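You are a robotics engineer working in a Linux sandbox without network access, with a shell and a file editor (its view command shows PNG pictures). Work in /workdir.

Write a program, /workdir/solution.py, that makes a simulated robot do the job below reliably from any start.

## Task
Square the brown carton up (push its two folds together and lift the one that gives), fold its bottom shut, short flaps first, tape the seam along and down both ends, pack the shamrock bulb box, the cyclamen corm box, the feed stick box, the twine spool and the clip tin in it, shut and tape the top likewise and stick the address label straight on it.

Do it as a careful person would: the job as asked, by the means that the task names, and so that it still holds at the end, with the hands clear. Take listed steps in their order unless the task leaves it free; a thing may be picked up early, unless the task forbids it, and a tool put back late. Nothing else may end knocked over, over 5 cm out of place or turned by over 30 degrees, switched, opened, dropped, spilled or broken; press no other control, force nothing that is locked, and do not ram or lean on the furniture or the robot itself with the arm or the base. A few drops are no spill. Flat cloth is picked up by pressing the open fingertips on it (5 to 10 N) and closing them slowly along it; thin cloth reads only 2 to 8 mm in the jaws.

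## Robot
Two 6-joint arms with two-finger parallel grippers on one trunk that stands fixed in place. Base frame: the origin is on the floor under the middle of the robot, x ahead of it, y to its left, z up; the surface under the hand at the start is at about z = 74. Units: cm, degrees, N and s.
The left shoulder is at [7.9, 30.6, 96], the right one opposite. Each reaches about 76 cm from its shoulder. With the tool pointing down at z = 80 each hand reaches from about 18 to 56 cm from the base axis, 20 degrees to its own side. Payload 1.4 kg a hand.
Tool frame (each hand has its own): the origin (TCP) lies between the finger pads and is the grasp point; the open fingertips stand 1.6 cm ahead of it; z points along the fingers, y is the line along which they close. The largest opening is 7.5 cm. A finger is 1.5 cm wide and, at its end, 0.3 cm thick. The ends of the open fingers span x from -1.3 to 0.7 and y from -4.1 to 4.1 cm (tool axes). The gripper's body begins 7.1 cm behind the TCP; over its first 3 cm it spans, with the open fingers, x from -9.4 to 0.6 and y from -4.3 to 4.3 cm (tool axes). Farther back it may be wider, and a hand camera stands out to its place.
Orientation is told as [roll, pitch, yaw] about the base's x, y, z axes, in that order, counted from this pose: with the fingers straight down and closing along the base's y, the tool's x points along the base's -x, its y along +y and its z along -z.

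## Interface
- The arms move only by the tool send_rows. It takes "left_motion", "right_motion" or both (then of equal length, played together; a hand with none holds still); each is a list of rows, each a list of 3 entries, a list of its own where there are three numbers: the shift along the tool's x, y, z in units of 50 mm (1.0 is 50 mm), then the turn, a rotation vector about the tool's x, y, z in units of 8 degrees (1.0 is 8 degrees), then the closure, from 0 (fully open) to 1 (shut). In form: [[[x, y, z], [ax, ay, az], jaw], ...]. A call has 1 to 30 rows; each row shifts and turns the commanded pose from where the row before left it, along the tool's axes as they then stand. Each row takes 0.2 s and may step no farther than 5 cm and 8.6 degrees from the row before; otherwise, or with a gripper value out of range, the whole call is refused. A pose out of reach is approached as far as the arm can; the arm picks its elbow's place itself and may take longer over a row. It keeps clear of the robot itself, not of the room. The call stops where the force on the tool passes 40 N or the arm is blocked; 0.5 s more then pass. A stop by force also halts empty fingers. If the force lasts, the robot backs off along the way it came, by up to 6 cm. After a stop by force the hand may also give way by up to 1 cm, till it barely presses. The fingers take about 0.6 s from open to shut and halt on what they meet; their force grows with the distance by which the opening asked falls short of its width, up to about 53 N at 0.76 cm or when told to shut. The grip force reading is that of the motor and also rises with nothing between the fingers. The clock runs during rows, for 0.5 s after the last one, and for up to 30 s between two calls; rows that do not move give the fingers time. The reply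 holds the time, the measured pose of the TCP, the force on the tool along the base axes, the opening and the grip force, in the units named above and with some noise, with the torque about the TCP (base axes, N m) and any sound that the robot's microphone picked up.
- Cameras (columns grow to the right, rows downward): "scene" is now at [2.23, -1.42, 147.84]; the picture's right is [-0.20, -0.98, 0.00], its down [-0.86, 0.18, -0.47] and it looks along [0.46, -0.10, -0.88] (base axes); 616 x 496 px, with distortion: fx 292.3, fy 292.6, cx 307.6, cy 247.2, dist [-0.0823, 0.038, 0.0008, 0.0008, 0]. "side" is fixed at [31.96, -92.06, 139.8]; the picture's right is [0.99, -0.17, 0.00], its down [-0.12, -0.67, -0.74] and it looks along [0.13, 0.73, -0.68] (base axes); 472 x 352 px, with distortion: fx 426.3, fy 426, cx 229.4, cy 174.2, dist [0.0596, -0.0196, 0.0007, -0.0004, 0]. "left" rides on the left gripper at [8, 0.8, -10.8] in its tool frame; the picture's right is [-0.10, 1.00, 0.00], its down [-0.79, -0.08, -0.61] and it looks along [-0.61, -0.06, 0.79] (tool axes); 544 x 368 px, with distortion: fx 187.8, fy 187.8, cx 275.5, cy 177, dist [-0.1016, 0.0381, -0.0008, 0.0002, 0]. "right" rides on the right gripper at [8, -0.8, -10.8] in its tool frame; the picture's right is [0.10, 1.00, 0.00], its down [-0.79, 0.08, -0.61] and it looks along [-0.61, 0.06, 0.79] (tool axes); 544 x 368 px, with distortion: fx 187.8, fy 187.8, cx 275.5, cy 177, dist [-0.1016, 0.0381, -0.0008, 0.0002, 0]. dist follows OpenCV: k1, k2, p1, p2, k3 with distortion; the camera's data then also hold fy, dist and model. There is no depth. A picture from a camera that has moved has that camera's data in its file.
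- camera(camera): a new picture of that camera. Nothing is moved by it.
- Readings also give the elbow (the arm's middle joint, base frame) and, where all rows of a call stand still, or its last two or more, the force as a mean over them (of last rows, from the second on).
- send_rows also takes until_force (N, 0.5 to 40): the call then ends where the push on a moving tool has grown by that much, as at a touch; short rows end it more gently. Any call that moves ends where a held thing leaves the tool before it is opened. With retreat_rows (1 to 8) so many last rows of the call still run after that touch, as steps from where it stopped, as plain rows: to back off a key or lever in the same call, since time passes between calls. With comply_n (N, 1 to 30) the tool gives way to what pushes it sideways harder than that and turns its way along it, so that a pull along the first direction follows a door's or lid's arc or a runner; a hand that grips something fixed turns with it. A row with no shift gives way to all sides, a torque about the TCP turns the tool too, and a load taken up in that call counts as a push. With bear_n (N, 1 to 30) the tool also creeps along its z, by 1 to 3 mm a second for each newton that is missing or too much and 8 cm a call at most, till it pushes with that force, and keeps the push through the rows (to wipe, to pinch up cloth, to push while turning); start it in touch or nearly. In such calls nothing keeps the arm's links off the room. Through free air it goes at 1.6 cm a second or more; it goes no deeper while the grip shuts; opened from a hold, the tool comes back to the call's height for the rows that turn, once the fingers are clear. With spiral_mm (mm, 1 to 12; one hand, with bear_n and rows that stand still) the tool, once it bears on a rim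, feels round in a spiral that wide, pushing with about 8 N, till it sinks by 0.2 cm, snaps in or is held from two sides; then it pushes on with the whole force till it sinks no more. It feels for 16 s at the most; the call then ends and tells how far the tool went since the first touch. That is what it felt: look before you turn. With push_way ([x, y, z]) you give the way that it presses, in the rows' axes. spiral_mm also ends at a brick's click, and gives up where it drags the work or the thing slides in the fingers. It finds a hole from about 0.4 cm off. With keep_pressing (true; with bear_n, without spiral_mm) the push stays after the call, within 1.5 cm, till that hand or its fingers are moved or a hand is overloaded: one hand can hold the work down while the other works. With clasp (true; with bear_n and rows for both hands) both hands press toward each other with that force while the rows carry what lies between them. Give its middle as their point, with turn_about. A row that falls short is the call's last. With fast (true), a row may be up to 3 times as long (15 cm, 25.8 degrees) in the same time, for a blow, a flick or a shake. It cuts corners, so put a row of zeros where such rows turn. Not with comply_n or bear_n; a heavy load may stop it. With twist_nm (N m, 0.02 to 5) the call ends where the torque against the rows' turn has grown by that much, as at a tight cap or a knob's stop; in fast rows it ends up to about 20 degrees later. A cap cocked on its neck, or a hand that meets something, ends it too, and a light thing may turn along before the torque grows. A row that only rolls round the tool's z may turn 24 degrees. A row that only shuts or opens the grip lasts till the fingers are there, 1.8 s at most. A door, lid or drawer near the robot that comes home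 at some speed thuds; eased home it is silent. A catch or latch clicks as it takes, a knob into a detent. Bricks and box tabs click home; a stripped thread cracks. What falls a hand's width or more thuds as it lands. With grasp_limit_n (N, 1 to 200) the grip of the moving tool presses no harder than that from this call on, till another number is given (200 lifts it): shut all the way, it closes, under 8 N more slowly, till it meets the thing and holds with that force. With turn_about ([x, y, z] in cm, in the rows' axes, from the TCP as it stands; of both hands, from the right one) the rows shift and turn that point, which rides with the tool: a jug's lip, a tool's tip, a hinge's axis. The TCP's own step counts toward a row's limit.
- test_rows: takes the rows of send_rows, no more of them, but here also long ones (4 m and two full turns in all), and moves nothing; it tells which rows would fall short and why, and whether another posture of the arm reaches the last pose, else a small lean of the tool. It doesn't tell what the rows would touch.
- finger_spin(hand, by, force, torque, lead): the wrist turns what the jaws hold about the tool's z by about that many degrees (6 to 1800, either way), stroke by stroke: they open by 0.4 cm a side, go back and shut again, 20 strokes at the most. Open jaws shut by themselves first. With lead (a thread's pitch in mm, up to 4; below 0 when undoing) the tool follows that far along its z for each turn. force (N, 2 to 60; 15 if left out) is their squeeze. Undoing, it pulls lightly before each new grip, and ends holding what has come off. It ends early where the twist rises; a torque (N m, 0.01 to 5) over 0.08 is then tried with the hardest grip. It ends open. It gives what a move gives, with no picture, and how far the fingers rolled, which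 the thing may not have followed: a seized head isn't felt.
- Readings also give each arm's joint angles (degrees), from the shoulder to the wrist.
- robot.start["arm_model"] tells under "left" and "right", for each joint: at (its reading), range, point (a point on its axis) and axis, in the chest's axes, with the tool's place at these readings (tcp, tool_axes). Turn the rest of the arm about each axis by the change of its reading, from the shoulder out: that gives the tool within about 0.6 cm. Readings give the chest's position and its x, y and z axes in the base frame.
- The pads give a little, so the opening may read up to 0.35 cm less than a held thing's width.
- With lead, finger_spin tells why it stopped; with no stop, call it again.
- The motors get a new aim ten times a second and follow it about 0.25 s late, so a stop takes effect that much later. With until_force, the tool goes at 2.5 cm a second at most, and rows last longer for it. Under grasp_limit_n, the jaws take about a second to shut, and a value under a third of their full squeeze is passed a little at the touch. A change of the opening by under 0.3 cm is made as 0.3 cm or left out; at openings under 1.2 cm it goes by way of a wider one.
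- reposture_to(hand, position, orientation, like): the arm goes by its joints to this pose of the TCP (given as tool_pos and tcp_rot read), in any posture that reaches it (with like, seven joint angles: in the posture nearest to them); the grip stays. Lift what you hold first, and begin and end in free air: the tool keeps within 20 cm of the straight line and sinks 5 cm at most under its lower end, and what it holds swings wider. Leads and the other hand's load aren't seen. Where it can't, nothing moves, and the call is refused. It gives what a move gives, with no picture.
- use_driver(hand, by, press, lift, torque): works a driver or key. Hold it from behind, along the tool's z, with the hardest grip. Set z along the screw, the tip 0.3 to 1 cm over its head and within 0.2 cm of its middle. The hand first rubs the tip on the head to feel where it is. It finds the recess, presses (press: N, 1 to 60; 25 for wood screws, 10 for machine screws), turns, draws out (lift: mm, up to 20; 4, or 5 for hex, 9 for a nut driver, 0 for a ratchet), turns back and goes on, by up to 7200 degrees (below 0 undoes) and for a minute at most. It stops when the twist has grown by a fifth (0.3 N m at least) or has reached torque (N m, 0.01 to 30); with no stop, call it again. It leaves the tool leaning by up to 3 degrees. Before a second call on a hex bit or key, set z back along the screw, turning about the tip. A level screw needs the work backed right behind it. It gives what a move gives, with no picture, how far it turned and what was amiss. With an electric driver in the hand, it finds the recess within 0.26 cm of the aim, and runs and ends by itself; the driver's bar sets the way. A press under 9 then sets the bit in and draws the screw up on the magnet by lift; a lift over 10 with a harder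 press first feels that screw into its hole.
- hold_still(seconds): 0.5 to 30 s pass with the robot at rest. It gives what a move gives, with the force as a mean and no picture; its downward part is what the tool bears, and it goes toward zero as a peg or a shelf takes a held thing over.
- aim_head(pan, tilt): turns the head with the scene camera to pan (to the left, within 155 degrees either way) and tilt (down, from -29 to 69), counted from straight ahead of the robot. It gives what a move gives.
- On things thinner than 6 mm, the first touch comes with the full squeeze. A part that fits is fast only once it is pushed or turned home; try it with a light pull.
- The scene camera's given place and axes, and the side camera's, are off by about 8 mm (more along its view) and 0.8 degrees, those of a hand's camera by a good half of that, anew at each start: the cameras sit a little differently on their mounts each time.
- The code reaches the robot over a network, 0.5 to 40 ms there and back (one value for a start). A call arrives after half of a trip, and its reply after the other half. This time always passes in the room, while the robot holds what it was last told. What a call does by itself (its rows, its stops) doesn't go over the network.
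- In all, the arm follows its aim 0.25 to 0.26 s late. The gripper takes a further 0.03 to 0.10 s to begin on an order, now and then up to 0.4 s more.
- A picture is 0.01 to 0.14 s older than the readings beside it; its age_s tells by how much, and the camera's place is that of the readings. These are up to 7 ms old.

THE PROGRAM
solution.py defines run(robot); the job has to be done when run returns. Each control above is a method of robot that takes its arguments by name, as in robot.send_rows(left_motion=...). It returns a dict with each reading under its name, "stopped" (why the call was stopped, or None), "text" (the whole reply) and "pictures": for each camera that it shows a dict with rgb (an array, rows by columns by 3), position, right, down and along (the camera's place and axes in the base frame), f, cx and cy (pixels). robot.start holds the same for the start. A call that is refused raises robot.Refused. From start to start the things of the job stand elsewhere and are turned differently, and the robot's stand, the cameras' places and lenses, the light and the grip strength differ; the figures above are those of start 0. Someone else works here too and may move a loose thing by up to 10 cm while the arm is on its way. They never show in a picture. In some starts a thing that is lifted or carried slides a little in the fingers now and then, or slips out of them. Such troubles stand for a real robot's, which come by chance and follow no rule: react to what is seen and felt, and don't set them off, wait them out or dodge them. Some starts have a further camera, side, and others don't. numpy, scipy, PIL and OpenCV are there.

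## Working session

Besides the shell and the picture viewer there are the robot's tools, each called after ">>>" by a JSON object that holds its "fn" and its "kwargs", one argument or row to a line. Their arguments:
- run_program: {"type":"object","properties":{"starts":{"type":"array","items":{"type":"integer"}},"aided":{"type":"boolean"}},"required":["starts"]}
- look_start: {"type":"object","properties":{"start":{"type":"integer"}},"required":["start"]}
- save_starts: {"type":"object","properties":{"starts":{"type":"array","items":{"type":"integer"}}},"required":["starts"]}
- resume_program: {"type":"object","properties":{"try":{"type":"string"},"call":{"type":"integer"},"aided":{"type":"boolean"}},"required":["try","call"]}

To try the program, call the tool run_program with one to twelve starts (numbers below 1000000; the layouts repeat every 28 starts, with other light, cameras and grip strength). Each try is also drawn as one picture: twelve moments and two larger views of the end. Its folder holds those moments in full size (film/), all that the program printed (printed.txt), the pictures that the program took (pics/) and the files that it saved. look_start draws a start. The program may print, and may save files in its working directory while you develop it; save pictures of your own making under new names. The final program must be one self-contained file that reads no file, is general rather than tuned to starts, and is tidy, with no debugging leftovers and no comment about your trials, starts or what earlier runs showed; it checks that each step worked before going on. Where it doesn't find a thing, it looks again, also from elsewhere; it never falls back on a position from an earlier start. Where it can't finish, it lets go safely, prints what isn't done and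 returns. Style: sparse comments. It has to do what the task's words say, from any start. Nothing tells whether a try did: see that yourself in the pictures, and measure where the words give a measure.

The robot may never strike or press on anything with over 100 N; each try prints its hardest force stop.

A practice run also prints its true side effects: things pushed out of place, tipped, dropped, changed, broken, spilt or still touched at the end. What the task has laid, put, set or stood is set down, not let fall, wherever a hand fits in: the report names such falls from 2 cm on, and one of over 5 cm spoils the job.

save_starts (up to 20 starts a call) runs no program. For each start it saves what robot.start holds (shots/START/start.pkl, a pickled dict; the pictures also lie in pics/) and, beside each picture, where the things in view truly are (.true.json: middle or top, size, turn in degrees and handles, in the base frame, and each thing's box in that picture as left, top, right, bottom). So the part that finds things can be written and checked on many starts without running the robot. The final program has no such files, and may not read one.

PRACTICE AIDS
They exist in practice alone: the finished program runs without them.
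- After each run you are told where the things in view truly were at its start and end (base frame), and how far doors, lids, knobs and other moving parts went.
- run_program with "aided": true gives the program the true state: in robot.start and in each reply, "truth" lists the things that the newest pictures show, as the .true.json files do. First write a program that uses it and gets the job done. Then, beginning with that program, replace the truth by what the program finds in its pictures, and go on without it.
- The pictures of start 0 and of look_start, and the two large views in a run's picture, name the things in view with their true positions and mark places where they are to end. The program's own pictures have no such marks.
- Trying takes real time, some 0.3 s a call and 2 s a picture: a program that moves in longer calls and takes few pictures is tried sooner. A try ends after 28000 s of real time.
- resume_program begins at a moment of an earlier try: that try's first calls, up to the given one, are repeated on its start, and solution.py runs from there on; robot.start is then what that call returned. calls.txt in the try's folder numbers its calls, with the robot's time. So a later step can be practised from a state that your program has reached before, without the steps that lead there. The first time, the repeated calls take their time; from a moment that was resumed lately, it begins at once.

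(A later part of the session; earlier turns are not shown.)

```bash
cd /workdir && cat src/a_kin.py src/b_rig.py src/c_shape.py
```

```text
from functools import lru_cache, partial
from itertools import product

import numpy as np
import cv2
from scipy.optimize import least_squares
from scipy.spatial.distance import cdist
from scipy.spatial.transform import Rotation

HANDS = ("left", "right")
X, Y, Z = np.eye(3)
DOWN = np.diag([-1.0, 1.0, -1.0])


def vec(*a):
    return np.array(a, float)


def unit(v):
    v = np.asarray(v, float)
    return v / np.linalg.norm(v)


def turn(axis, degrees):
    return Rotation.from_rotvec(unit(axis) * np.radians(degrees)).as_matrix()


def rpy(roll, pitch, yaw):
    return Rotation.from_euler("xyz", [roll, pitch, yaw], degrees=True).as_matrix() @ DOWN


def to_rpy(R):
    return Rotation.from_matrix(R @ DOWN).as_euler("xyz", degrees=True)


def rotvec(R):
    return np.degrees(Rotation.from_matrix(R).as_rotvec())


def from_rotvec(v):
    return Rotation.from_rotvec(np.radians(v)).as_matrix()


def aim(z, x):
    """Tool axes with the fingers along z and the camera's side toward x."""
    z = unit(z)
    x = unit(np.asarray(x, float) - z * np.dot(x, z))
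    return np.column_stack([x, cross(z, x), z])


def cross(a, b):
    return np.array([a[1] * b[2] - a[2] * b[1], a[2] * b[0] - a[0] * b[2], a[0] * b[1] - a[1] * b[0]])


def sin(degrees):
    return np.sin(np.radians(degrees))


def cos(degrees):
    return np.cos(np.radians(degrees))


def heading(degrees):
    return vec(cos(degrees), sin(degrees), 0)


def bearing(v):
    return np.degrees(np.arctan2(v[1], v[0]))


def wrap(a, period=360.0):
    return (a + period / 2) % period - period / 2


# Arm: base yaw, three parallel pitch joints, a side bend and a roll.
UPPER, FORE, FORE_BEND, WRIST, HAND, HAND_SIDE = 26.4, 25.22, 13.76, 7.4, 16.65, 4.42
LIMITS = np.array([[-148, 173], [-88, 118], [2, 175], [-88, 88], [-88, 88], [-118, 118]], float)


def shoulder(hand):
    return vec(6, 30 if hand == "left" else -30, 96)


def solve_arm(hand, p, R):
    """Joint angles, their least margin to a limit (degrees) and the elbow and wrist places."""
    w = p - R @ vec(HAND_SIDE, 0, HAND) - shoulder(hand)
    q1 = np.arctan2(w[1], w[0])
    u, n = vec(np.cos(q1), np.sin(q1), 0), vec(-np.sin(q1), np.cos(q1), 0)
    z = R[:, 2]
    pitch = np.arctan2(z @ u, z[2]) % (2 * np.pi)
    q5 = np.arcsin(np.clip(z @ n, -1, 1))
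    x0 = u * np.cos(pitch) - Z * np.sin(pitch)
    q6 = np.arctan2(R[:, 0] @ cross(z, x0), R[:, 0] @ x0)
    r, h = w @ u - WRIST * np.sin(pitch) - 2.0, w[2] - WRIST * np.cos(pitch)
    d = np.hypot(r, h)
    c = (d * d - UPPER**2 - FORE**2) / (2 * UPPER * FORE)
    bend = np.arccos(np.clip(c, -1, 1))
    q2 = np.arctan2(r, h) - np.arctan2(FORE * np.sin(bend), UPPER + FORE * np.cos(bend))
    q = np.degrees([q1, q2, bend, 0, q5, q6])
    q[2] += FORE_BEND
    q[3] = wrap(np.degrees(pitch) - q[1] - q[2])
    low, high = q - LIMITS[:, 0], LIMITS[:, 1] - q
    low[0] = high[0] = 140 - abs(q[0])
    low[2] = np.degrees(bend) - 10 if c < 1 else -10 - 100 * (c - 1)
    elbow = shoulder(hand) + u * (2 + UPPER * np.sin(q2)) + Z * UPPER * np.cos(q2)
    return q, min(low.min(), high.min()), elbow, shoulder(hand) + u * (r + 2) + Z * h


def margin(hand, p, R):
    return solve_arm(hand, np.asarray(p, float), R)[1]


def chain(hand, q):
    """Points on the joint axes, the axes, and the tool's pose."""
    q = np.radians(q)
    u, n = vec(np.cos(q[0]), np.sin(q[0]), 0), vec(-np.sin(q[0]), np.cos(q[0]), 0)
    pitch = q[1] + q[2] + q[3]
    upper, fore, wrist = (u * np.sin(a) + Z * np.cos(a) for a in (q[1], q[1] + q[2] - np.radians(FORE_BEND), pitch))
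    points = shoulder(hand) + np.cumsum([0 * u, 2 * u, UPPER * upper, FORE * fore, WRIST * wrist, 0 * u], 0)
    x0 = u * np.cos(pitch) - Z * np.sin(pitch)
    z = wrist * np.cos(q[4]) + n * np.sin(q[4])
    y0 = n * np.cos(q[4]) - wrist * np.sin(q[4])
    x, y = x0 * np.cos(q[5]) + y0 * np.sin(q[5]), y0 * np.cos(q[5]) - x0 * np.sin(q[5])
    return points, np.array([Z, n, n, n, -x0, z]), points[4] + HAND_SIDE * x + HAND * z, np.column_stack([x, y, z])


def joint_torques(hand, q, point, force):
    points, axes, _, _ = chain(hand, q)
    return (np.cross(point - points, force) * axes).sum(1) / 100


def reachable(hand, p, R, point=np.zeros(3)):
    """The pose itself or, beyond the joints' range, the nearest one that keeps the tool's point in place."""
    q, spare = solve_arm(hand, p, R)[:2]
    if spare >= 5:
        return p, R
    low, high = LIMITS[:, 0] + vec(15, 5.5, 27.5, 5.5, 5.5, 5.5), LIMITS[:, 1] - 5.5

    def miss(q):
        at, axes = chain(hand, q)[2:]
        return np.r_[8 * (at + axes @ point - p - R @ point), rotvec(R.T @ axes)]
    return chain(hand, least_squares(miss, np.clip(q, low + 0.1, high - 0.1), bounds=(low, high), xtol=1e-4).x)[2:]


class Failed(Exception):
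    pass


# Ranges of log(green / red), log(green / blue) and log brightness, counted from the table's colour.
COLOURS = {
    "table": ((-0.12, 0.11), (-0.15, 0.15), (-1.6, 0.45)),
    "green": ((0.12, 1.0), (-0.08, 0.7), (-2.0, 0.6)),
    "pink": ((-1.5, -0.38), (-1.2, -0.27), (-1.5, 1.0)),
    "blue": ((-0.14, 0.8), (-1.3, -0.32), (-2.0, 0.8)),
    "yellow": ((-0.4, -0.1), (0.25, 2.0), (-1.2, 0.9)),
    "tan": ((-0.58, -0.3), (0.0, 0.36), (-1.0, 0.7)),
    "white": ((-0.36, -0.12), (-0.34, -0.03), (0.15, 1.2)),
    "grey": ((-0.36, -0.05), (-0.5, -0.14), (-3.0, 1.2)),
    "card": ((-0.62, -0.24), (-0.08, 0.42), (-1.3, 0.6)),
    "tape": ((-1.2, -0.45), (0.42, 2.0), (-1.6, 0.5)),
    "red": ((-3.0, -0.85), (-0.6, 0.3), (-2.0, 0.5)),
    "warm": ((-3.0, -0.4), (-0.7, 2.0), (-2.0, 1.0)),
}


class Camera:
    def __init__(self, data):
        self.rgb = np.ascontiguousarray(data["rgb"])
        self.pos = np.array(data["position"], float)
        axes = np.column_stack([data["right"], data["down"], data["along"]])
        self.R = Rotation.from_matrix(axes).as_matrix()
        self.K = np.array([[data["f"], 0, data["cx"]], [0, data.get("fy", data["f"]), data["cy"]], [0, 0, 1]])
        self.dist = np.array(data.get("dist", np.zeros(5)), float)
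        self.smooth = cv2.GaussianBlur(self.rgb.astype(np.float32), (0, 0), 0.7) + 4
        red, green, blue = cv2.split(np.log(self.smooth))
        tone = np.dstack([green - red, green - blue, (red + green + blue) / 3])
        table = tone[(np.abs(tone[..., 0] - 0.23) < 0.13) & (np.abs(tone[..., 1] - 0.22) < 0.12) & (tone[..., 2] > 4)]
        self.tone = tone - (np.median(table, 0) if len(table) > 3000 else (0.23, 0.21, 4.9))

    def mask(self, *colours):
        return np.any([self.printed() if name == "print" else cv2.inRange(self.tone, *zip(*COLOURS[name])) for name in colours], 0)

    def printed(self):
        """Fine white print on green, which blurs to the table's colour."""
        light, table = self.tone[..., 2], self.mask("table")
        grain = cv2.GaussianBlur(np.abs(light - cv2.medianBlur(light, 5)), (0, 0), 1.5)
        return table & (light > -0.25) & (grain > 0.012 + 1.5 * np.median(grain[table]))

    def project(self, points):
        c = (np.asarray(points, float) - self.pos) @ self.R
        depth = np.maximum(c[..., 2], 1e-3)
        x, y = np.clip(c[..., 0] / depth, -4, 4), np.clip(c[..., 1] / depth, -4, 4)
        k1, k2, p1, p2, k3 = self.dist
        r2 = x * x + y * y
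        k = np.polyval([k3, k2, k1, 1], np.minimum(r2, 4))
        u = x * k + 2 * p1 * x * y + p2 * (r2 + 2 * x * x)
        v = y * k + p1 * (r2 + 2 * y * y) + 2 * p2 * x * y
        return np.stack([u * self.K[0, 0] + self.K[0, 2], v * self.K[1, 1] + self.K[1, 2]], -1)

    def rays(self, pixels):
        px = np.asarray(pixels, float)
        stop = (cv2.TERM_CRITERIA_COUNT, 20, 0)
        xy = cv2.undistortPointsIter(px.reshape(-1, 1, 2), self.K, self.dist, None, None, stop).reshape(px.shape)
        return np.concatenate([xy, np.ones(px.shape[:-1] + (1,))], -1) @ self.R.T

    def on_plane(self, pixels, point, normal=Z):
        if np.ndim(point) == 0:
            point = Z * point
        d = self.rays(pixels)
        return self.pos + d * (((point - self.pos) @ normal) / (d @ normal))[..., None]

    def cast(self, points, z):
        """Where the points appear on a level plane."""
        d = points - self.pos
        return self.pos + d * ((z - self.pos[2]) / np.minimum(d[..., 2:], -0.5))


GIVE = np.degrees(1 / vec(80, 80, 80, 10, 10, 10))
NO_PUSH = (np.zeros(3), np.zeros(3))


class Arm:
    """One arm's errors (joint zeros, base shift, camera mount) and the load that bends it."""

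    def __init__(self, hand):
        self.hand = hand
        self.errors = np.zeros(15)
        self.loads = {}

    def true_pose(self, p, R, errors=None):
        errors = self.errors if errors is None else errors
        _, _, p, R = chain(self.hand, solve_arm(self.hand, p, R)[0] + errors[:6])
        return p + errors[6:9], R

    def joints(self, p, R):
        return solve_arm(self.hand, p - self.errors[6:9], R)[0]

    def command(self, p, R, push):
        """The pose to ask for so that the tool comes to p, R, pushing with (force, point in the tool)."""
        q = self.joints(p, R)
        torque = np.zeros(6)
        for force, point in list(self.loads.values()) + [(-push[0], push[1])]:
            torque += joint_torques(self.hand, q, p - self.errors[6:9] + R @ point, force)
        return chain(self.hand, q - self.errors[:6] - GIVE * torque)[2:]

    def reach(self, p, R, push=NO_PUSH):
        """How many degrees the nearest joint stays from its limit."""
        plain = margin(self.hand, p - self.errors[6:9], R)
        return plain if plain < -5 else min(plain + 6, margin(self.hand, *self.command(p, R, push)))


class Rig:
    """Turns way points in true coordinates into rows."""

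    def __init__(self, robot):
        self.robot = robot
        self.last = robot.start
        self.arms = {h: Arm(h) for h in HANDS}
        self.head_error = np.zeros(6)
        self.cmd = {h: self.reading(h) for h in HANDS}
        self.goal = {}
        for h in HANDS:
            self.sync(h, 0.0)

    def sync(self, hand, jaw=None):
        self.goal[hand] = [*self.pose(hand), self.goal[hand][2] if jaw is None else jaw, NO_PUSH]

    def reading(self, hand):
        return np.array(self.last[hand + "_tool_pos"], float), rpy(*self.last[hand + "_tcp_rot"])

    def pose(self, hand):
        return self.arms[hand].true_pose(*self.reading(hand))

    def opening(self, hand):
        return self.last[hand + "_opening"]

    def force(self, hand):
        return np.array(self.last.get(hand + "_mean force", self.last[hand + "_ft_force"]), float)

    def look(self, name):
        cam = Camera(self.robot.camera(camera=name)["pictures"][name])
        cam.name, cam.given = name, (cam.pos, cam.R)
        if name in HANDS:
            cam.reading, cam.opening = self.reading(name), self.opening(name)
        return self.place(cam)

    def place(self, cam, errors=None):
        pos, R = cam.given
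        if cam.name in HANDS:
            errors = self.arms[cam.name].errors if errors is None else errors
            p0, R0 = cam.reading
            p1, R1 = self.arms[cam.name].true_pose(p0, R0, errors)
            cam.pos = p1 + R1 @ (R0.T @ (pos - p0) + errors[12:])
            cam.R = R1 @ from_rotvec(errors[9:12]) @ R0.T @ R
        elif cam.name == "scene":
            errors = self.head_error if errors is None else errors
            cam.pos, cam.R = pos + R @ errors[3:], R @ from_rotvec(errors[:3])
        return cam

    def wait(self, seconds):
        self.last = self.robot.hold_still(seconds=seconds)

    def head(self, pan, tilt):
        self.last = self.robot.aim_head(pan=float(pan), tilt=float(tilt))

    def follow(self, paths, step=3.0, spin=7.0, **options):
        """paths: for each hand a list of (position, axes, jaw, push); None keeps the value before."""
        now = {h: self.goal[h] for h in paths}
        tracks = {h: [] for h in paths}
        for i in range(max(map(len, paths.values()))):
            goal, count = {}, 1
            for h, path in paths.items():
                given = (tuple(path[i]) if i < len(path) else ()) + (None,) * 4
                goal[h] = [now[h][k] if given[k] is None else given[k] for k in range(4)]
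                far = max(np.linalg.norm(goal[h][0] - now[h][0]), np.linalg.norm(goal[h][0] - now[h][0] + 0.4 * (goal[h][3][0] - now[h][3][0]))) / step
                round_ = np.linalg.norm(rotvec(now[h][1].T @ goal[h][1])) / spin
                count = max(count, int(np.ceil(max(far, round_) - 1e-6)))
            for h in paths:
                (p0, R0, _, f0), (p1, R1, jaw, f1) = now[h], goal[h]
                twist = rotvec(R0.T @ R1)
                for s in np.arange(1, count + 1) / count:
                    push = (f0[0] + (f1[0] - f0[0]) * s, f1[1] if f1[0].any() else f0[1])
                    tracks[h].append([p0 + (p1 - p0) * s, R0 @ from_rotvec(twist * s), jaw, push])
                now[h] = goal[h]
        return self.play(tracks, options)

    def play(self, tracks, options):
        rows = {h: [] for h in tracks}
        at = {h: self.cmd[h] for h in tracks}
        for i in range(len(next(iter(tracks.values())))):
            to = {h: reachable(h, *self.arms[h].command(t[i][0], t[i][1], t[i][3]), t[i][3][1]) for h, t in tracks.items()}
            twist = {h: rotvec(at[h][1].T @ to[h][1]) for h in tracks}
            count = int(max(max(np.linalg.norm(to[h][0] - at[h][0]) / 4.9, np.linalg.norm(twist[h]) / 8.4) for h in tracks)) + 1
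            for h in tracks:
                shift = (to[h][0] - at[h][0]) / count
                for k in range(count):
                    R = at[h][1] @ from_rotvec(twist[h] * k / count)
                    rows[h].append([(R.T @ shift / 5).tolist(), (twist[h] / count / 8).tolist(), float(tracks[h][i][2])])
            at = to
        total = len(next(iter(rows.values())))
        chunk = int(np.ceil(total / np.ceil(total / 30)))
        for i in range(0, total, chunk):
            self.last = self.robot.send_rows(**{h + "_motion": r[i:i + chunk] for h, r in rows.items()}, **options)
            if self.last["stopped"] or "out of reach" in self.last["text"]:
                for h in tracks:
                    self.cmd[h] = self.reading(h)
                    self.sync(h, rows[h][i:i + chunk][-1][2])
                return False
        for h in tracks:
            self.cmd[h], self.goal[h] = at[h], tracks[h][-1]
        return True

    def move(self, hand, p=None, R=None, jaw=None, push=None, **options):
        return self.follow({hand: [(p, R, jaw, push)]}, **options)


def edge_points(corners, closed=False, step=1.0):
    corners = np.array(list(corners) + [corners[0]] * closed, float)
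    return np.vstack([np.linspace(a, b, int(np.linalg.norm(b - a) / step) + 2) for a, b in zip(corners, corners[1:])])


@lru_cache(64)
def hand_points(opening):
    """Points on the fingers, and on the rest of the hand, in the tool's frame."""
    fingers, body = [], []
    for side in (-1, 1):
        for inner in (0, 1):
            outline = [(0.7, 2.8, -6), (0.7, 2.8, -4.7), (0.7, 0.3, 1.6), (-0.6, 0.3, 1.6), (-3, 1.2, -1.2), (-6.5, 2.4, -4), (-9.4, 2.8, -5.3)]
            fingers.append(edge_points([(x, side * (opening / 2 + y * (1 - inner)), z) for x, y, z in outline], True))
    for z in (-6, -8.4):
        body.append(edge_points([(0.6, 4.5, z), (-9.4, 4.5, z), (-9.4, -4.5, z), (0.6, -4.5, z)], True, 1.5))
    ring = np.radians(np.arange(0, 360, 45))
    for z in (-10.5, -13, -16, -19):
        body.append(np.column_stack([2.9 * np.cos(ring) - HAND_SIDE, 2.9 * np.sin(ring), z + 0 * ring]))
    body.append(edge_points([(-1.5, 0, -12.2), (8, 0, -12.2)]))
    for y in (-1.9, 1.9):
        body.append([(7.3, y, -12), (8.9, y, -10.4), (10.5, y, -12), (8.9, y, -13.6)])
    return np.vstack(fingers), np.vstack(body)


def arm_balls(hand, q):
    """Middles and radii of balls that cover the arm from the elbow to the wrist."""
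    points, axes = chain(hand, q)[:2]
    middles = np.vstack([np.linspace(points[1], points[2], 5), np.linspace(points[2], points[3], 7)[1:], points[4], points[4] + axes[4] * 4.5])
    return middles, vec(4.5, 4.5, 4.5, 4.5, 5, 4, 3.5, 3.5, 3.5, 3.5, 4, 3.3, 3.3)


class Box:
    def __init__(self, middle, axes, size, name=""):
        self.middle, self.axes, self.half, self.name = np.array(middle, float), axes, np.array(size, float) / 2, name

    def distance(self, points):
        d = np.abs((points - self.middle) @ self.axes) - self.half
        return np.linalg.norm(np.maximum(d, 0), axis=-1) + np.minimum(d.max(-1), 0)

    def corners(self):
        signs = np.array([(i, j, k) for i in (-1, 1) for j in (-1, 1) for k in (-1, 1)])
        return self.middle + (signs * self.half) @ self.axes.T
```

```bash
cd /workdir && cat src/d_plan.py src/g_eyes.py src/m_job.py exp/job.py tools/mk.sh
```

```text
TIP = vec(0, 0, 1.6)
PLATFORM = Box((0, 0, 76), np.eye(3), (32, 100, 20))
MAST = Box((0, 0, 115), np.eye(3), (8, 8, 70))
LOWEST = vec(-115, -80, 27, -80, -79, -109)
HIGHEST = vec(115, 108, 166, 80, 79, 109)


class Room:
    """What the arms have to keep clear of, and free paths among it."""

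    def __init__(self, rig):
        self.rig = rig
        self.boxes = {}
        self.held = {h: np.zeros((0, 3)) for h in HANDS}
        self.rng = np.random.default_rng(0)

    def forget(self, name):
        self.boxes = {key: box for key, box in self.boxes.items() if not key.startswith(name)}

    def checker(self, hand, opening, skip=(), extra=(), other=None):
        """A function that gives, for true joint angles, the arm's points and their gaps."""
        name = HANDS[hand == "left"]
        own = np.vstack([*hand_points(opening), self.held[hand]])
        boxes = [b for key, b in self.boxes.items() if not key.startswith(tuple(skip))] + [PLATFORM, MAST, *extra]
        axes = np.hstack([b.axes for b in boxes])
        middles = np.hstack([b.middle @ b.axes for b in boxes])
        halves = np.hstack([b.half for b in boxes])
        balls, radii = shoulder(hand) - np.outer([2, 8], Z), vec(5, 5)
        for p, R, jaw, *_ in [self.rig.goal[name]] if other is None else other:
            arm, thick = arm_balls(name, self.rig.arms[name].joints(p, R))
            rest = np.vstack([*hand_points(7.5 * (1 - jaw)), self.held[name]])[::3] @ R.T + p
            balls, radii = np.vstack([balls, arm, rest]), np.r_[radii, thick + 1.5, np.full(len(rest), 1.5)]
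        shift = self.rig.arms[hand].errors[6:9]

        def gaps(q):
            p, R = chain(hand, q)[2:]
            arm, thick = arm_balls(hand, q)
            points = np.vstack([arm[5:], own @ R.T + p]) + shift
            thick = np.r_[thick[5:], np.zeros(len(own))]
            d = (np.abs(points @ axes - middles) - halves).reshape(len(points), -1, 3)
            d = np.sqrt((np.maximum(d, 0) ** 2).sum(-1)) + np.minimum(d.max(-1), 0)
            return points, np.minimum(d.min(1), (cdist(points, balls) - radii).min(1)) - thick
        return gaps

    def gap(self, hand, p, R, opening=7.5, **more):
        return self.checker(hand, opening, **more)(self.rig.arms[hand].joints(p, R))[1].min()

    def ease(self, hand, tip, R, point=TIP, opening=0.0, stiff=(1, 1, 1), near=None, wanted=2.0, slope=0.3, play=90, **more):
        """Turns the hand about its working point, as little as reach and clearance ask. Gives p, R and a cost."""
        gaps, arm = self.checker(hand, opening, **more), self.rig.arms[hand]
        ends = point + np.outer([-0.5, 0.5], Y) * opening

        def faults(v):
            axes = R @ from_rotvec(v)
            p = tip - axes @ point
            q, spare = solve_arm(hand, p - arm.errors[6:9], axes)[:2]
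            points, d = gaps(q)
            away = cdist(points, ends @ axes.T + p).min(1)
            short = np.maximum(np.minimum(wanted, slope * (away - 2.5)) - d, 0) * (away > 1.5)
            asked = q - arm.errors[:6]
            limits = np.maximum(np.r_[LOWEST + 7 - asked, asked - HIGHEST + 7, 8 - spare], 0)
            smooth = 0 * v if near is None else rotvec(near.T @ axes) * 0.06
            return np.r_[v * stiff * 0.05, np.maximum(np.abs(v) - play, 0) * 0.4, smooth, limits * 0.5, 2.5 * short.max(), 0.5 * np.linalg.norm(short)]

        first = np.zeros(3) if near is None else rotvec(R.T @ near) * (np.array(stiff) < 5)
        fit = least_squares(lambda u: faults(u - 1000), first + 1000, diff_step=3e-4, x_scale=10, max_nfev=15, ftol=3e-3)
        R = R @ from_rotvec(fit.x - 1000)
        return tip - R @ point, R, fit.cost

    def stroke(self, hand, tips, choices, scenes=None, others=None, after=None, **more):
        """Poses along a working point's path, from the best of several nominal orientations (one, or one a step)."""
        best = (np.inf, None)
        for choice in choices:
            poses, cost, near = [], 0, after
            for i, tip in enumerate(tips):
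                here = dict(more, **({"extra": scenes[i]} if scenes else {}), **({"other": [others[i]]} if others else {}))
                p, near, part = self.ease(hand, tip, choice if np.ndim(choice) == 2 else choice[i], near=near, **here)
                poses.append((p, near))
                cost += part / len(tips)
                if cost > best[0]:
                    break
            else:
                best = (cost, poses)
        self.cost = best[0]
        return best[1]

    def path(self, hand, q0, q1, gap, wanted):
        """Joint angles along a way that keeps the wanted gap, or as much of it as the two ends allow."""
        zero = self.rig.arms[hand].errors[:6]
        low, high = np.minimum(LOWEST + zero, np.minimum(q0, q1)), np.maximum(HIGHEST + zero, np.maximum(q0, q1))
        weight = vec(1, 1, 0.8, 0.45, 0.35, 0.3)
        ends = [(q, min(wanted, gap(q)) - 0.25) for q in (q0, q1)]

        def length(a, b):
            return np.linalg.norm((a - b) * weight, axis=-1)

        def free(a, b):
            count = int(length(a, b) / 1.5) + 2
            for i in self.rng.permutation(count):
                q = a + (b - a) * i / (count - 1)
                if gap(q) < min([wanted] + [g + 0.06 * wanted * length(q, e) for e, g in ends]):
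                    return False
            return True

        route = [q0, q1] if free(q0, q1) else None
        trees = [[[q0]], [[q1]]]
        for attempt in range(1200):
            if route:
                break
            tree, other = trees[attempt % 2], trees[1 - attempt % 2]
            target = np.clip(q0 + (q1 - q0) * self.rng.random(6) + self.rng.normal(size=6) * (8 + attempt / 15) / weight, low, high)
            near = min(tree, key=lambda branch: length(branch[-1], target))
            target = near[-1] + (target - near[-1]) * min(1, self.rng.uniform(4, 30) / (length(near[-1], target) + 1e-9))
            if free(near[-1], target):
                tree.append(near + [target])
                near = min(other, key=lambda branch: length(branch[-1], target))
                if free(target, near[-1]):
                    route = (tree[-1] + near[::-1])[::1 - 2 * (attempt % 2)]
        if not route and wanted > 0.7:
            return self.path(hand, q0, q1, gap, wanted / 2)
        if not route:
            raise Failed(f"no free way for the {hand} arm")
        for _ in range(40 if len(route) > 2 else 0):
            if len(route) > 2:
                i, j = np.sort(self.rng.choice(len(route) - 1, 2, replace=False))
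                a, b = (route[k] + (route[k + 1] - route[k]) * self.rng.random() for k in (i, j))
                if free(a, b):
                    route = route[:i + 1] + [a, b] + route[j + 1:]
        along = np.r_[0, np.cumsum([max(length(a, b), np.abs(a - b).max() * 0.5) + 1e-9 for a, b in zip(route, route[1:])])]
        stations = np.linspace(0, along[-1], int(along[-1] / 3) + 2)[1:]
        return np.column_stack([np.interp(stations, along, column) for column in np.array(route).T])

    def travel(self, hand, p, R, jaw=None, wanted=3.0, **more):
        rig, arm = self.rig, self.rig.arms[hand]
        jaw = rig.goal[hand][2] if jaw is None else jaw
        near, R = reachable(hand, p - arm.errors[6:9], R)
        if np.linalg.norm(near + arm.errors[6:9] - p) > 2:
            raise Failed(f"the {hand} arm does not reach {np.round(p)}")
        p = near + arm.errors[6:9]
        gaps = self.checker(hand, max(rig.opening(hand), 7.5 * (1 - jaw)), **more)
        route = self.path(hand, arm.joints(*rig.goal[hand][:2]), arm.joints(p, R), lambda q: gaps(q)[1].min(), wanted)
        poses = [chain(hand, q)[2:] for q in route]
        if not rig.follow({hand: [(at + arm.errors[6:9], axes, jaw, NO_PUSH) for at, axes in poses]}, step=4.8, spin=8.3):
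            raise Failed(f"the {hand} arm was stopped on its way: {rig.last['stopped']}")


ASIDE = {"left": (vec(20, 54, 102), rpy(0, -15, 55)), "right": (vec(17, -58, 101), rpy(0, -15, -65))}
REST = {"left": (vec(26, 46, 102), rpy(0, -20, 25)), "right": (vec(24, -52, 103), rpy(0, -20, -40))}
SWEEP = {"left": [(-10, 40, 60, 65, 35, -80), (20, 20, 130, -45, -70, -75), (30, 35, 90, 75, -50, -65),
                  (30, 20, 90, 75, -45, 80), (-5, 30, 90, 65, 40, 65), (-15, 30, 110, -35, 65, 65)],
         "right": [(-25, 20, 95, 75, 40, -85), (30, 0, 125, 55, -65, -105), (30, 35, 90, 75, -50, -65),
                   (25, 0, 130, 65, -65, 40), (15, -25, 120, 45, 40, 65), (-25, 5, 125, 65, 45, 100)]}


def gun_boxes(place):
    middle, axes = lying_gun(place)
    parts = {"roll": ((3.9, 1), 0, (10.5, 6.2, 5.8)), "roll across": ((3.9, 1), 90, (10.5, 6.2, 5.8)),
             "nose": ((10.5, -3.4), -20, (10, 5, 5.8)), "handle": ((-8.4, -1.65), 0, (14, 3, 3.4))}
    return {"gun " + key: Box(middle + axes @ vec(*at, 0), turn(Z, place[2] + yaw), size) for key, (at, yaw, size) in parts.items()}


class Eyes:
    """What is known of the things, and the looks that keep it true."""

    def __init__(self, robot):
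        self.rig = Rig(robot)
        self.room = Room(self.rig)
        self.carton = self.gun = self.grip = self.feeder = self.table = self.sought = None
        self.items, self.packed = {}, {}

    def go(self, hand, p, R, jaw=None, wanted=2.5, **more):
        self.room.travel(hand, p, R, jaw, wanted, extra=self.carton.panels() if self.carton else (), **more)

    def rest(self, *hands, poses=REST):
        for hand in hands:
            if np.linalg.norm(self.rig.goal[hand][0] - poses[hand][0]) > 2:
                self.go(hand, *poses[hand], wanted=3)

    def survey(self):
        """Finds all things, and the arms' errors from many views of the table and the flat carton."""
        rig, room = self.rig, self.room
        room.boxes = {"low": Box((70, 0, 70), np.eye(3), (106, 200, 28)), "far": Box((80, -20, 90), np.eye(3), (46, 120, 26))}
        rig.head(-15, 52)
        for _ in range(3):
            self.rest(*HANDS, poses=ASIDE)
            cams = [rig.look("scene")]
            flat = find_flat(cams[0])
            if flat is None:
                rig.head(-15 + room.rng.uniform(-15, 15), 56)
                continue
            self.table, flat = calibrate(rig, cams, find_table(cams[0]), flat, (8, 4, 3))
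            middle = vec(*flat[:2], 0) + heading(flat[2]) * 8.5
            for hand in HANDS:
                for q in SWEEP[hand]:
                    self.go(hand, *chain(hand, q + np.eye(6)[0] * bearing(middle - shoulder(hand)))[2:], wanted=3)
                    rig.wait(0.5)
                    cams.append(rig.look(hand))
                self.rest(hand, poses=ASIDE)
            cams.append(rig.look("scene"))
            after, _, seen = refine(cams[-1:], flat_carton, flat, ("card",), (2, 2, 5))
            if seen > 0.5 and (np.abs(after - flat) < (0.4, 0.4, 1)).all():
                break
        else:
            raise Failed("the flat carton was not found lying still")
        self.table, flat = calibrate(rig, cams, self.table, flat, (30, 20, 10, 5, 3))
        self.carton = lying_carton(flat, heading(flat[2]), 2)
        poster = poster_box(find_poster(cams[-1], self.table))
        room.boxes = {"table": table_box(*self.table, 8), "poster": Box(poster.middle + poster.axes[:, 0], poster.axes, poster.half * 2 + (3, 2, 2))}
        front, left = self.table
        self.seek("label", self.see_feeder, vec(front + 30, left - 30, 0), 25, cams[-1])
        self.seek("tape gun", self.see_gun, vec(front + 25, left - 95, 0), 25, cams[-1])
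        for name in ITEMS:
            self.seek(name, partial(self.see_item, name), vec(front + 30, left - 25, 0), 36, cams[-1])

    def seek(self, name, see, near, reach, cam=None):
        """Looks from the head, then with the arms out of the view, then through a hand's camera."""
        rig = self.rig
        if see(cam or rig.look("scene"), near, reach):
            return
        self.rest(*HANDS, poses=ASIDE)
        if see(rig.look("scene"), near, max(reach, 25)):
            return
        hand = HANDS[int(near[1] < -15)]
        for swing in (0, 25, -25):
            way = bearing(near - shoulder(hand)) + swing
            self.go(hand, shoulder(hand) + heading(way) * 34 + Z * 9, rpy(0, -35, way))
            if see(rig.look(hand), near, max(reach, 25)):
                return
        raise Failed(f"the {name} was not found")

    def look_again(self, hand, name, see, near):
        """From where the hand hovers; a thing that was just found from elsewhere is not sought a second time."""
        just, self.sought = self.sought == name, None
        if not see(self.rig.look(hand), near, 12) and not just:
            self.seek(name, see, near, 12)
            self.sought = name

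    def hidden(self, cam, *but):
        """The pixels that show something other than the open table: known large things and the arms."""
        solids = [b.corners() for key, b in self.room.boxes.items() if not key.startswith(("table", "item", "feeder label", *but))]
        mask = covered(cam, solids + [b.corners() for b in self.carton.panels()], 2)
        mask |= ~covered(cam, [Box(vec(*self.table, TABLE) + (35, -60, 2.5), np.eye(3), (74, 124, 5)).corners()])
        return mask | arms_in_view(self.rig, cam)

    def see_feeder(self, cam, near, reach):
        place = find_feeder(cam, near, reach, self.hidden(cam, "feeder"))
        if place is not None:
            self.feeder = place
            self.room.boxes.update(feeder_boxes(place, 7.5))
        return place is not None

    def see_gun(self, cam, near, reach):
        place = find_gun(cam, near, reach, self.hidden(cam, "gun"))
        if place is not None:
            self.gun = place
            self.room.boxes.update(gun_boxes(place))
        return place is not None

    def see_item(self, name, cam, near, reach):
        item = find_item(cam, name, near, reach, self.hidden(cam))
        if item:
            self.note(item)
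        return item is not None

    def note(self, item):
        self.items[item.name] = item
        self.room.boxes["item " + item.name] = item.box()

    def see_carton(self, *guesses, shear=0.0, reach=4.0, free=()):
        """Measures the carton where it is expected; failing that, farther round and with the free hands out of the view."""
        guesses = guesses or [self.carton]
        self.carton = guesses[0]
        for attempt, (far, turns) in enumerate(((reach, 14), (13, 35), (20, 60))):
            if attempt == 2:
                self.rest(*free)
            cam = self.rig.look("scene")
            carton, seen, wrong = max((track(cam, guess, far, turns, shear) for guess in guesses), key=lambda fit: fit[1] - 3 * fit[2])
            if seen > 0.3 and wrong < 0.12:
                self.carton = carton
                return carton
        raise Failed("the carton does not stand as it should")

    def see_tube(self, near, angles, free=("right",)):
        return self.see_carton(*(lying_carton(near.wall(0)[0], near.axes[:, 0], a) for a in angles), shear=12, reach=6, free=free)


FOLD_WAY, TAPE_WAY = -80, -56


def zone(spot, way, s, t, length, width):
    axes = turn(Z, way)
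    return Box(vec(*spot[:2], TABLE) + axes @ vec(s, t, 0), axes, (length, width, 60))


def work_zones(spot):
    return [zone(spot, FOLD_WAY, 0, 0, 24.7, 27.6), zone(spot, TAPE_WAY, 0, 0, 24.7, 18)]


class Job(Labeller):
    def prepare(self):
        self.survey()
        boxes = self.room.boxes
        points = np.vstack([edge_points(boxes[key].corners()[[0, 2, 6, 4]], True) for key in ("feeder", "feeder label")])

        def beside_feeder(x, first, zones):
            return next(vec(x, y) for y in np.arange(first, -90, -1) if min(z.distance(points).min() for z in zones((x, y))) > 4)

        self.spot = beside_feeder(max(43.5, self.table[0] + 11), -17, work_zones)
        self.pack_spot = beside_feeder(max(41, self.table[0] + 7), self.spot[1], lambda at: [zone(at, -90, -18, 0, 13, 8)])
        self.parking = self.parking_place(work_zones(self.spot) + work_zones(self.pack_spot) + [boxes["poster"]])

    def needed_room(self, flat):
        """Where the carton and the left hand come down to the items' height."""
        foot, way = flat.wall(0)[0], bearing(flat.axes[:, 0])
        return [zone(foot, way, -12, -3, 14, 11), zone(foot, way, 8.5, 0, 40, 26), zone(self.pack_spot, FOLD_WAY, -21, -2.7, 18, 5),
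                *work_zones(self.spot), *work_zones(self.pack_spot)]

    def open_up(self):
        for attempt in range(9):
            flat = self.opening_place()
            self.clear(self.needed_room(flat))
            if flat is not self.carton:
                self.slide(flat)
            elif self.square((0.5, 0.62, 0.38)[attempt % 3]):
                break
        else:
            raise Failed("the carton does not open")
        self.carry(self.spot, FOLD_WAY, -90, (-2.5, -1.5))

    def fold_bottom(self):
        self.fold_short(130)
        self.fold_near()

    def fetch_gun(self):
        self.carry(self.spot, TAPE_WAY, 0, (0, 0))
        self.rest("left")
        self.take_gun(CARRY_GRIP)
        self.home = self.gun
        self.lay_gun(self.parking)

    def tape_seam(self):
        self.hold_shut()
        self.take_gun(WORK_GRIP)
        self.tape()
        self.lay_gun(self.parking)
        self.see_carton(free=HANDS)

    def turn_over(self):
        for way, height in ((TAPE_WAY - 6, 0), (FOLD_WAY, 2.3)):
            upward = np.sign((self.carton.axes @ turn(X, 90))[2, 1])
            self.carry(self.pack_spot, way, 90, (2.7 * upward, height))

    def fold_top(self):
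        self.fold_short(126)
        self.fold_near()
        self.carry((44, self.spot[1]), TAPE_WAY, 0, (0, 0.3), 0)

    def return_gun(self):
        self.rest("left")
        self.take_gun(CARRY_GRIP)
        self.lay_gun(self.home)
        self.rest("right")

    def label(self):
        self.take_label()
        self.stick_label()
        self.rest(*HANDS)

    def steps(self):
        return [("finding the things", self.prepare), ("squaring the carton", self.open_up),
                ("folding the bottom", self.fold_bottom), ("fetching the tape gun", self.fetch_gun), ("taping the bottom", self.tape_seam),
                ("turning the carton over", self.turn_over), ("packing", self.pack), ("folding the top", self.fold_top),
                ("taping the top", self.tape_seam), ("putting the tape gun back", self.return_gun), ("sticking the label on", self.label)]

import sys as _sys
_KINDS={c.__name__:c for c in (Box,Carton,Item,Arm)}
def _plain(o):
    if type(o).__name__ in _KINDS: return {'__kind':type(o).__name__,**{k:_plain(v) for k,v in vars(o).items()}}
    if isinstance(o,dict): return {k:_plain(v) for k,v in o.items()}
    if type(o) in (list,tuple): return type(o)(_plain(v) for v in o)
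    return o
def _live(o):
    if isinstance(o,dict) and '__kind' in o:
        x=object.__new__(_KINDS[o['__kind']]); x.__dict__.update({k:_live(v) for k,v in o.items() if k!='__kind'}); return x
    if isinstance(o,dict): return {k:_live(v) for k,v in o.items()}
    if type(o) in (list,tuple): return type(o)(_live(v) for v in o)
    return o
def save_job(job,step):
    d=dict(step=step,job={k:v for k,v in vars(job).items() if k not in('rig','room')},rig={k:v for k,v in vars(job.rig).items() if k not in('robot','last')},room={k:v for k,v in vars(job.room).items() if k!='rig'})
    _pk.dump(_plain(d),open(f'state{Proxy.me.n}.pkl','wb'))
def load_job(job):
    import os,shutil,glob
    px=Proxy.me
    have=[int(os.path.basename(f)[5:-4]) for f in glob.glob(px.source+'/state*.pkl')]
    for k in have:
        if k<px.upto: shutil.copy(f'{px.source}/state{k}.pkl','.')
    have=[k for k in have if k<=px.upto]
    if not have: return 0
    n=max(have); d=_live(_pk.load(open(f'{px.source}/state{n}.pkl','rb')))
    for rec in px.old[1:n+1]:
        _pk.dump(rec,px.out)
        if rec[0]!='camera': job.rig.last=px.unpack(rec[2])
    px.n=n; px.newest=px.unpack(px.old[n][2])
    if n==px.upto: print("======== live from",n)
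    vars(job).update({k:v for k,v in d["job"].items() if k!="cam"}); vars(job.rig).update(d['rig']); vars(job.room).update(d['room'])
    return d['step']
def _where():
    f=_sys._getframe(2); names=[]
    while f and len(names)<3:
        n=f.f_code.co_name
        if n not in('follow','must','move','travel','<dictcomp>','<listcomp>','<genexpr>','run','roll','_w') and not n.startswith('_'): names.append(n)
        f=f.f_back
    return '<'.join(names[:2])
def _spy(cls,name,after):
    old=getattr(cls,name)
    def _w(self,*a,**k):
        r=old(self,*a,**k); after(self,r,*a,**k); return r
    setattr(cls,name,_w)
def _played(rig,r,tracks,options):
    t=f"#{Proxy.me.n} {rig.last['clock']:.0f}s {_where()}"
    for h in tracks:
        p,R=rig.pose(h)
        t+=f" | {h[0]} p{p.round(1)} e{(p-tracks[h][-1][0]).round(1)} a{np.linalg.norm(rotvec(R@tracks[h][-1][1].T)):.0f} F{rig.force(h).round(0)} o{rig.opening(h)}"
    print(t)
_spy(Rig,'play',_played)
_track=track; _fits=[]
def track(*a):
    r=_track(*a); _fits.append(f'{r[1]:.2f}/{r[2]:.2f}'); return r
def _carton(job,r,*a,**k):
    print(f"#{Proxy.me.n} SEE {_where()} carton {r.middle.round(1)} way {bearing(r.axes[:,0]):.1f} shear {r.shear:.0f} fits {' '.join(_fits)}"); _fits.clear()
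    if any('carton' in t['name'] for t in Proxy.me.newest.get('truth',[])): true_carton(r)
_spy(Eyes,'see_carton',_carton)
def _tt(name):
    t=T(name); return '' if not t else f" TRUE {t.get('centre',t.get('top'))} y{t.get('yaw')} t{t.get('tilt')}"
def _item(job,r,name,cam,*a):
    i=job.items.get(name); print(f"#{Proxy.me.n} SEE {name} by {cam.name}: "+(f"{i.middle.round(1)} y{i.yaw:.0f}" if r else 'NOT FOUND')+_tt(name))
_spy(Eyes,'see_item',_item)
_spy(Eyes,'see_gun',lambda job,r,cam,*a: print(f"#{Proxy.me.n} SEE gun by {cam.name}: {job.gun.round(1) if r else 'NOT FOUND'}"+_tt('tape gun')))
_spy(Eyes,'see_feeder',lambda job,r,cam,*a: print(f"#{Proxy.me.n} SEE feeder by {cam.name}: {job.feeder.round(1) if r else 'NOT FOUND'}"+_tt('address label')))
_get=Proxy.__getattr__
def _loud(self,name):
    call=_get(self,name)
    def _c(**k):
        r=call(**k)
        if name!='camera':
            e=extra(r)
            if e or r.get('stopped'): print(f"     >> #{self.n}",r.get('stopped') or '',e[:300])
        return r
    return _c
Proxy.__getattr__=_loud
UPTO=99
def run(robot):
    job=Job(robot); first=load_job(job) if robot.source else 0
    for i,(name,step) in enumerate(job.steps()):
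        if i<first: continue
        save_job(job,i)
        if i>=UPTO: break
        print(f"=== STEP {i} {name} at call {Proxy.me.n} clock {job.rig.last['clock']:.0f} cpu {_time.process_time():.0f}")
        step()
    print(f"=== DONE at call {Proxy.me.n} clock {job.rig.last['clock']:.0f}")
#!/bin/bash
# usage: mk.sh experiment.py [run_dir call]  -> solution.py = src/* + dbg + experiment (+ replay)
cd /workdir
cat src/*.py tools/devcal.py tools/dbg.py $1 > solution.py
SRC=None; N=0
if [ -n "$2" ]; then SRC="'$(ls -d /workdir/runs/$2*)'"; N=$3; fi
cat >> solution.py <<X

_run = run
def run(robot):
    try: _run(Proxy(robot, $SRC, $N))
    except Exception: print(_tb.format_exc())
X
python3 -m py_compile solution.py
```

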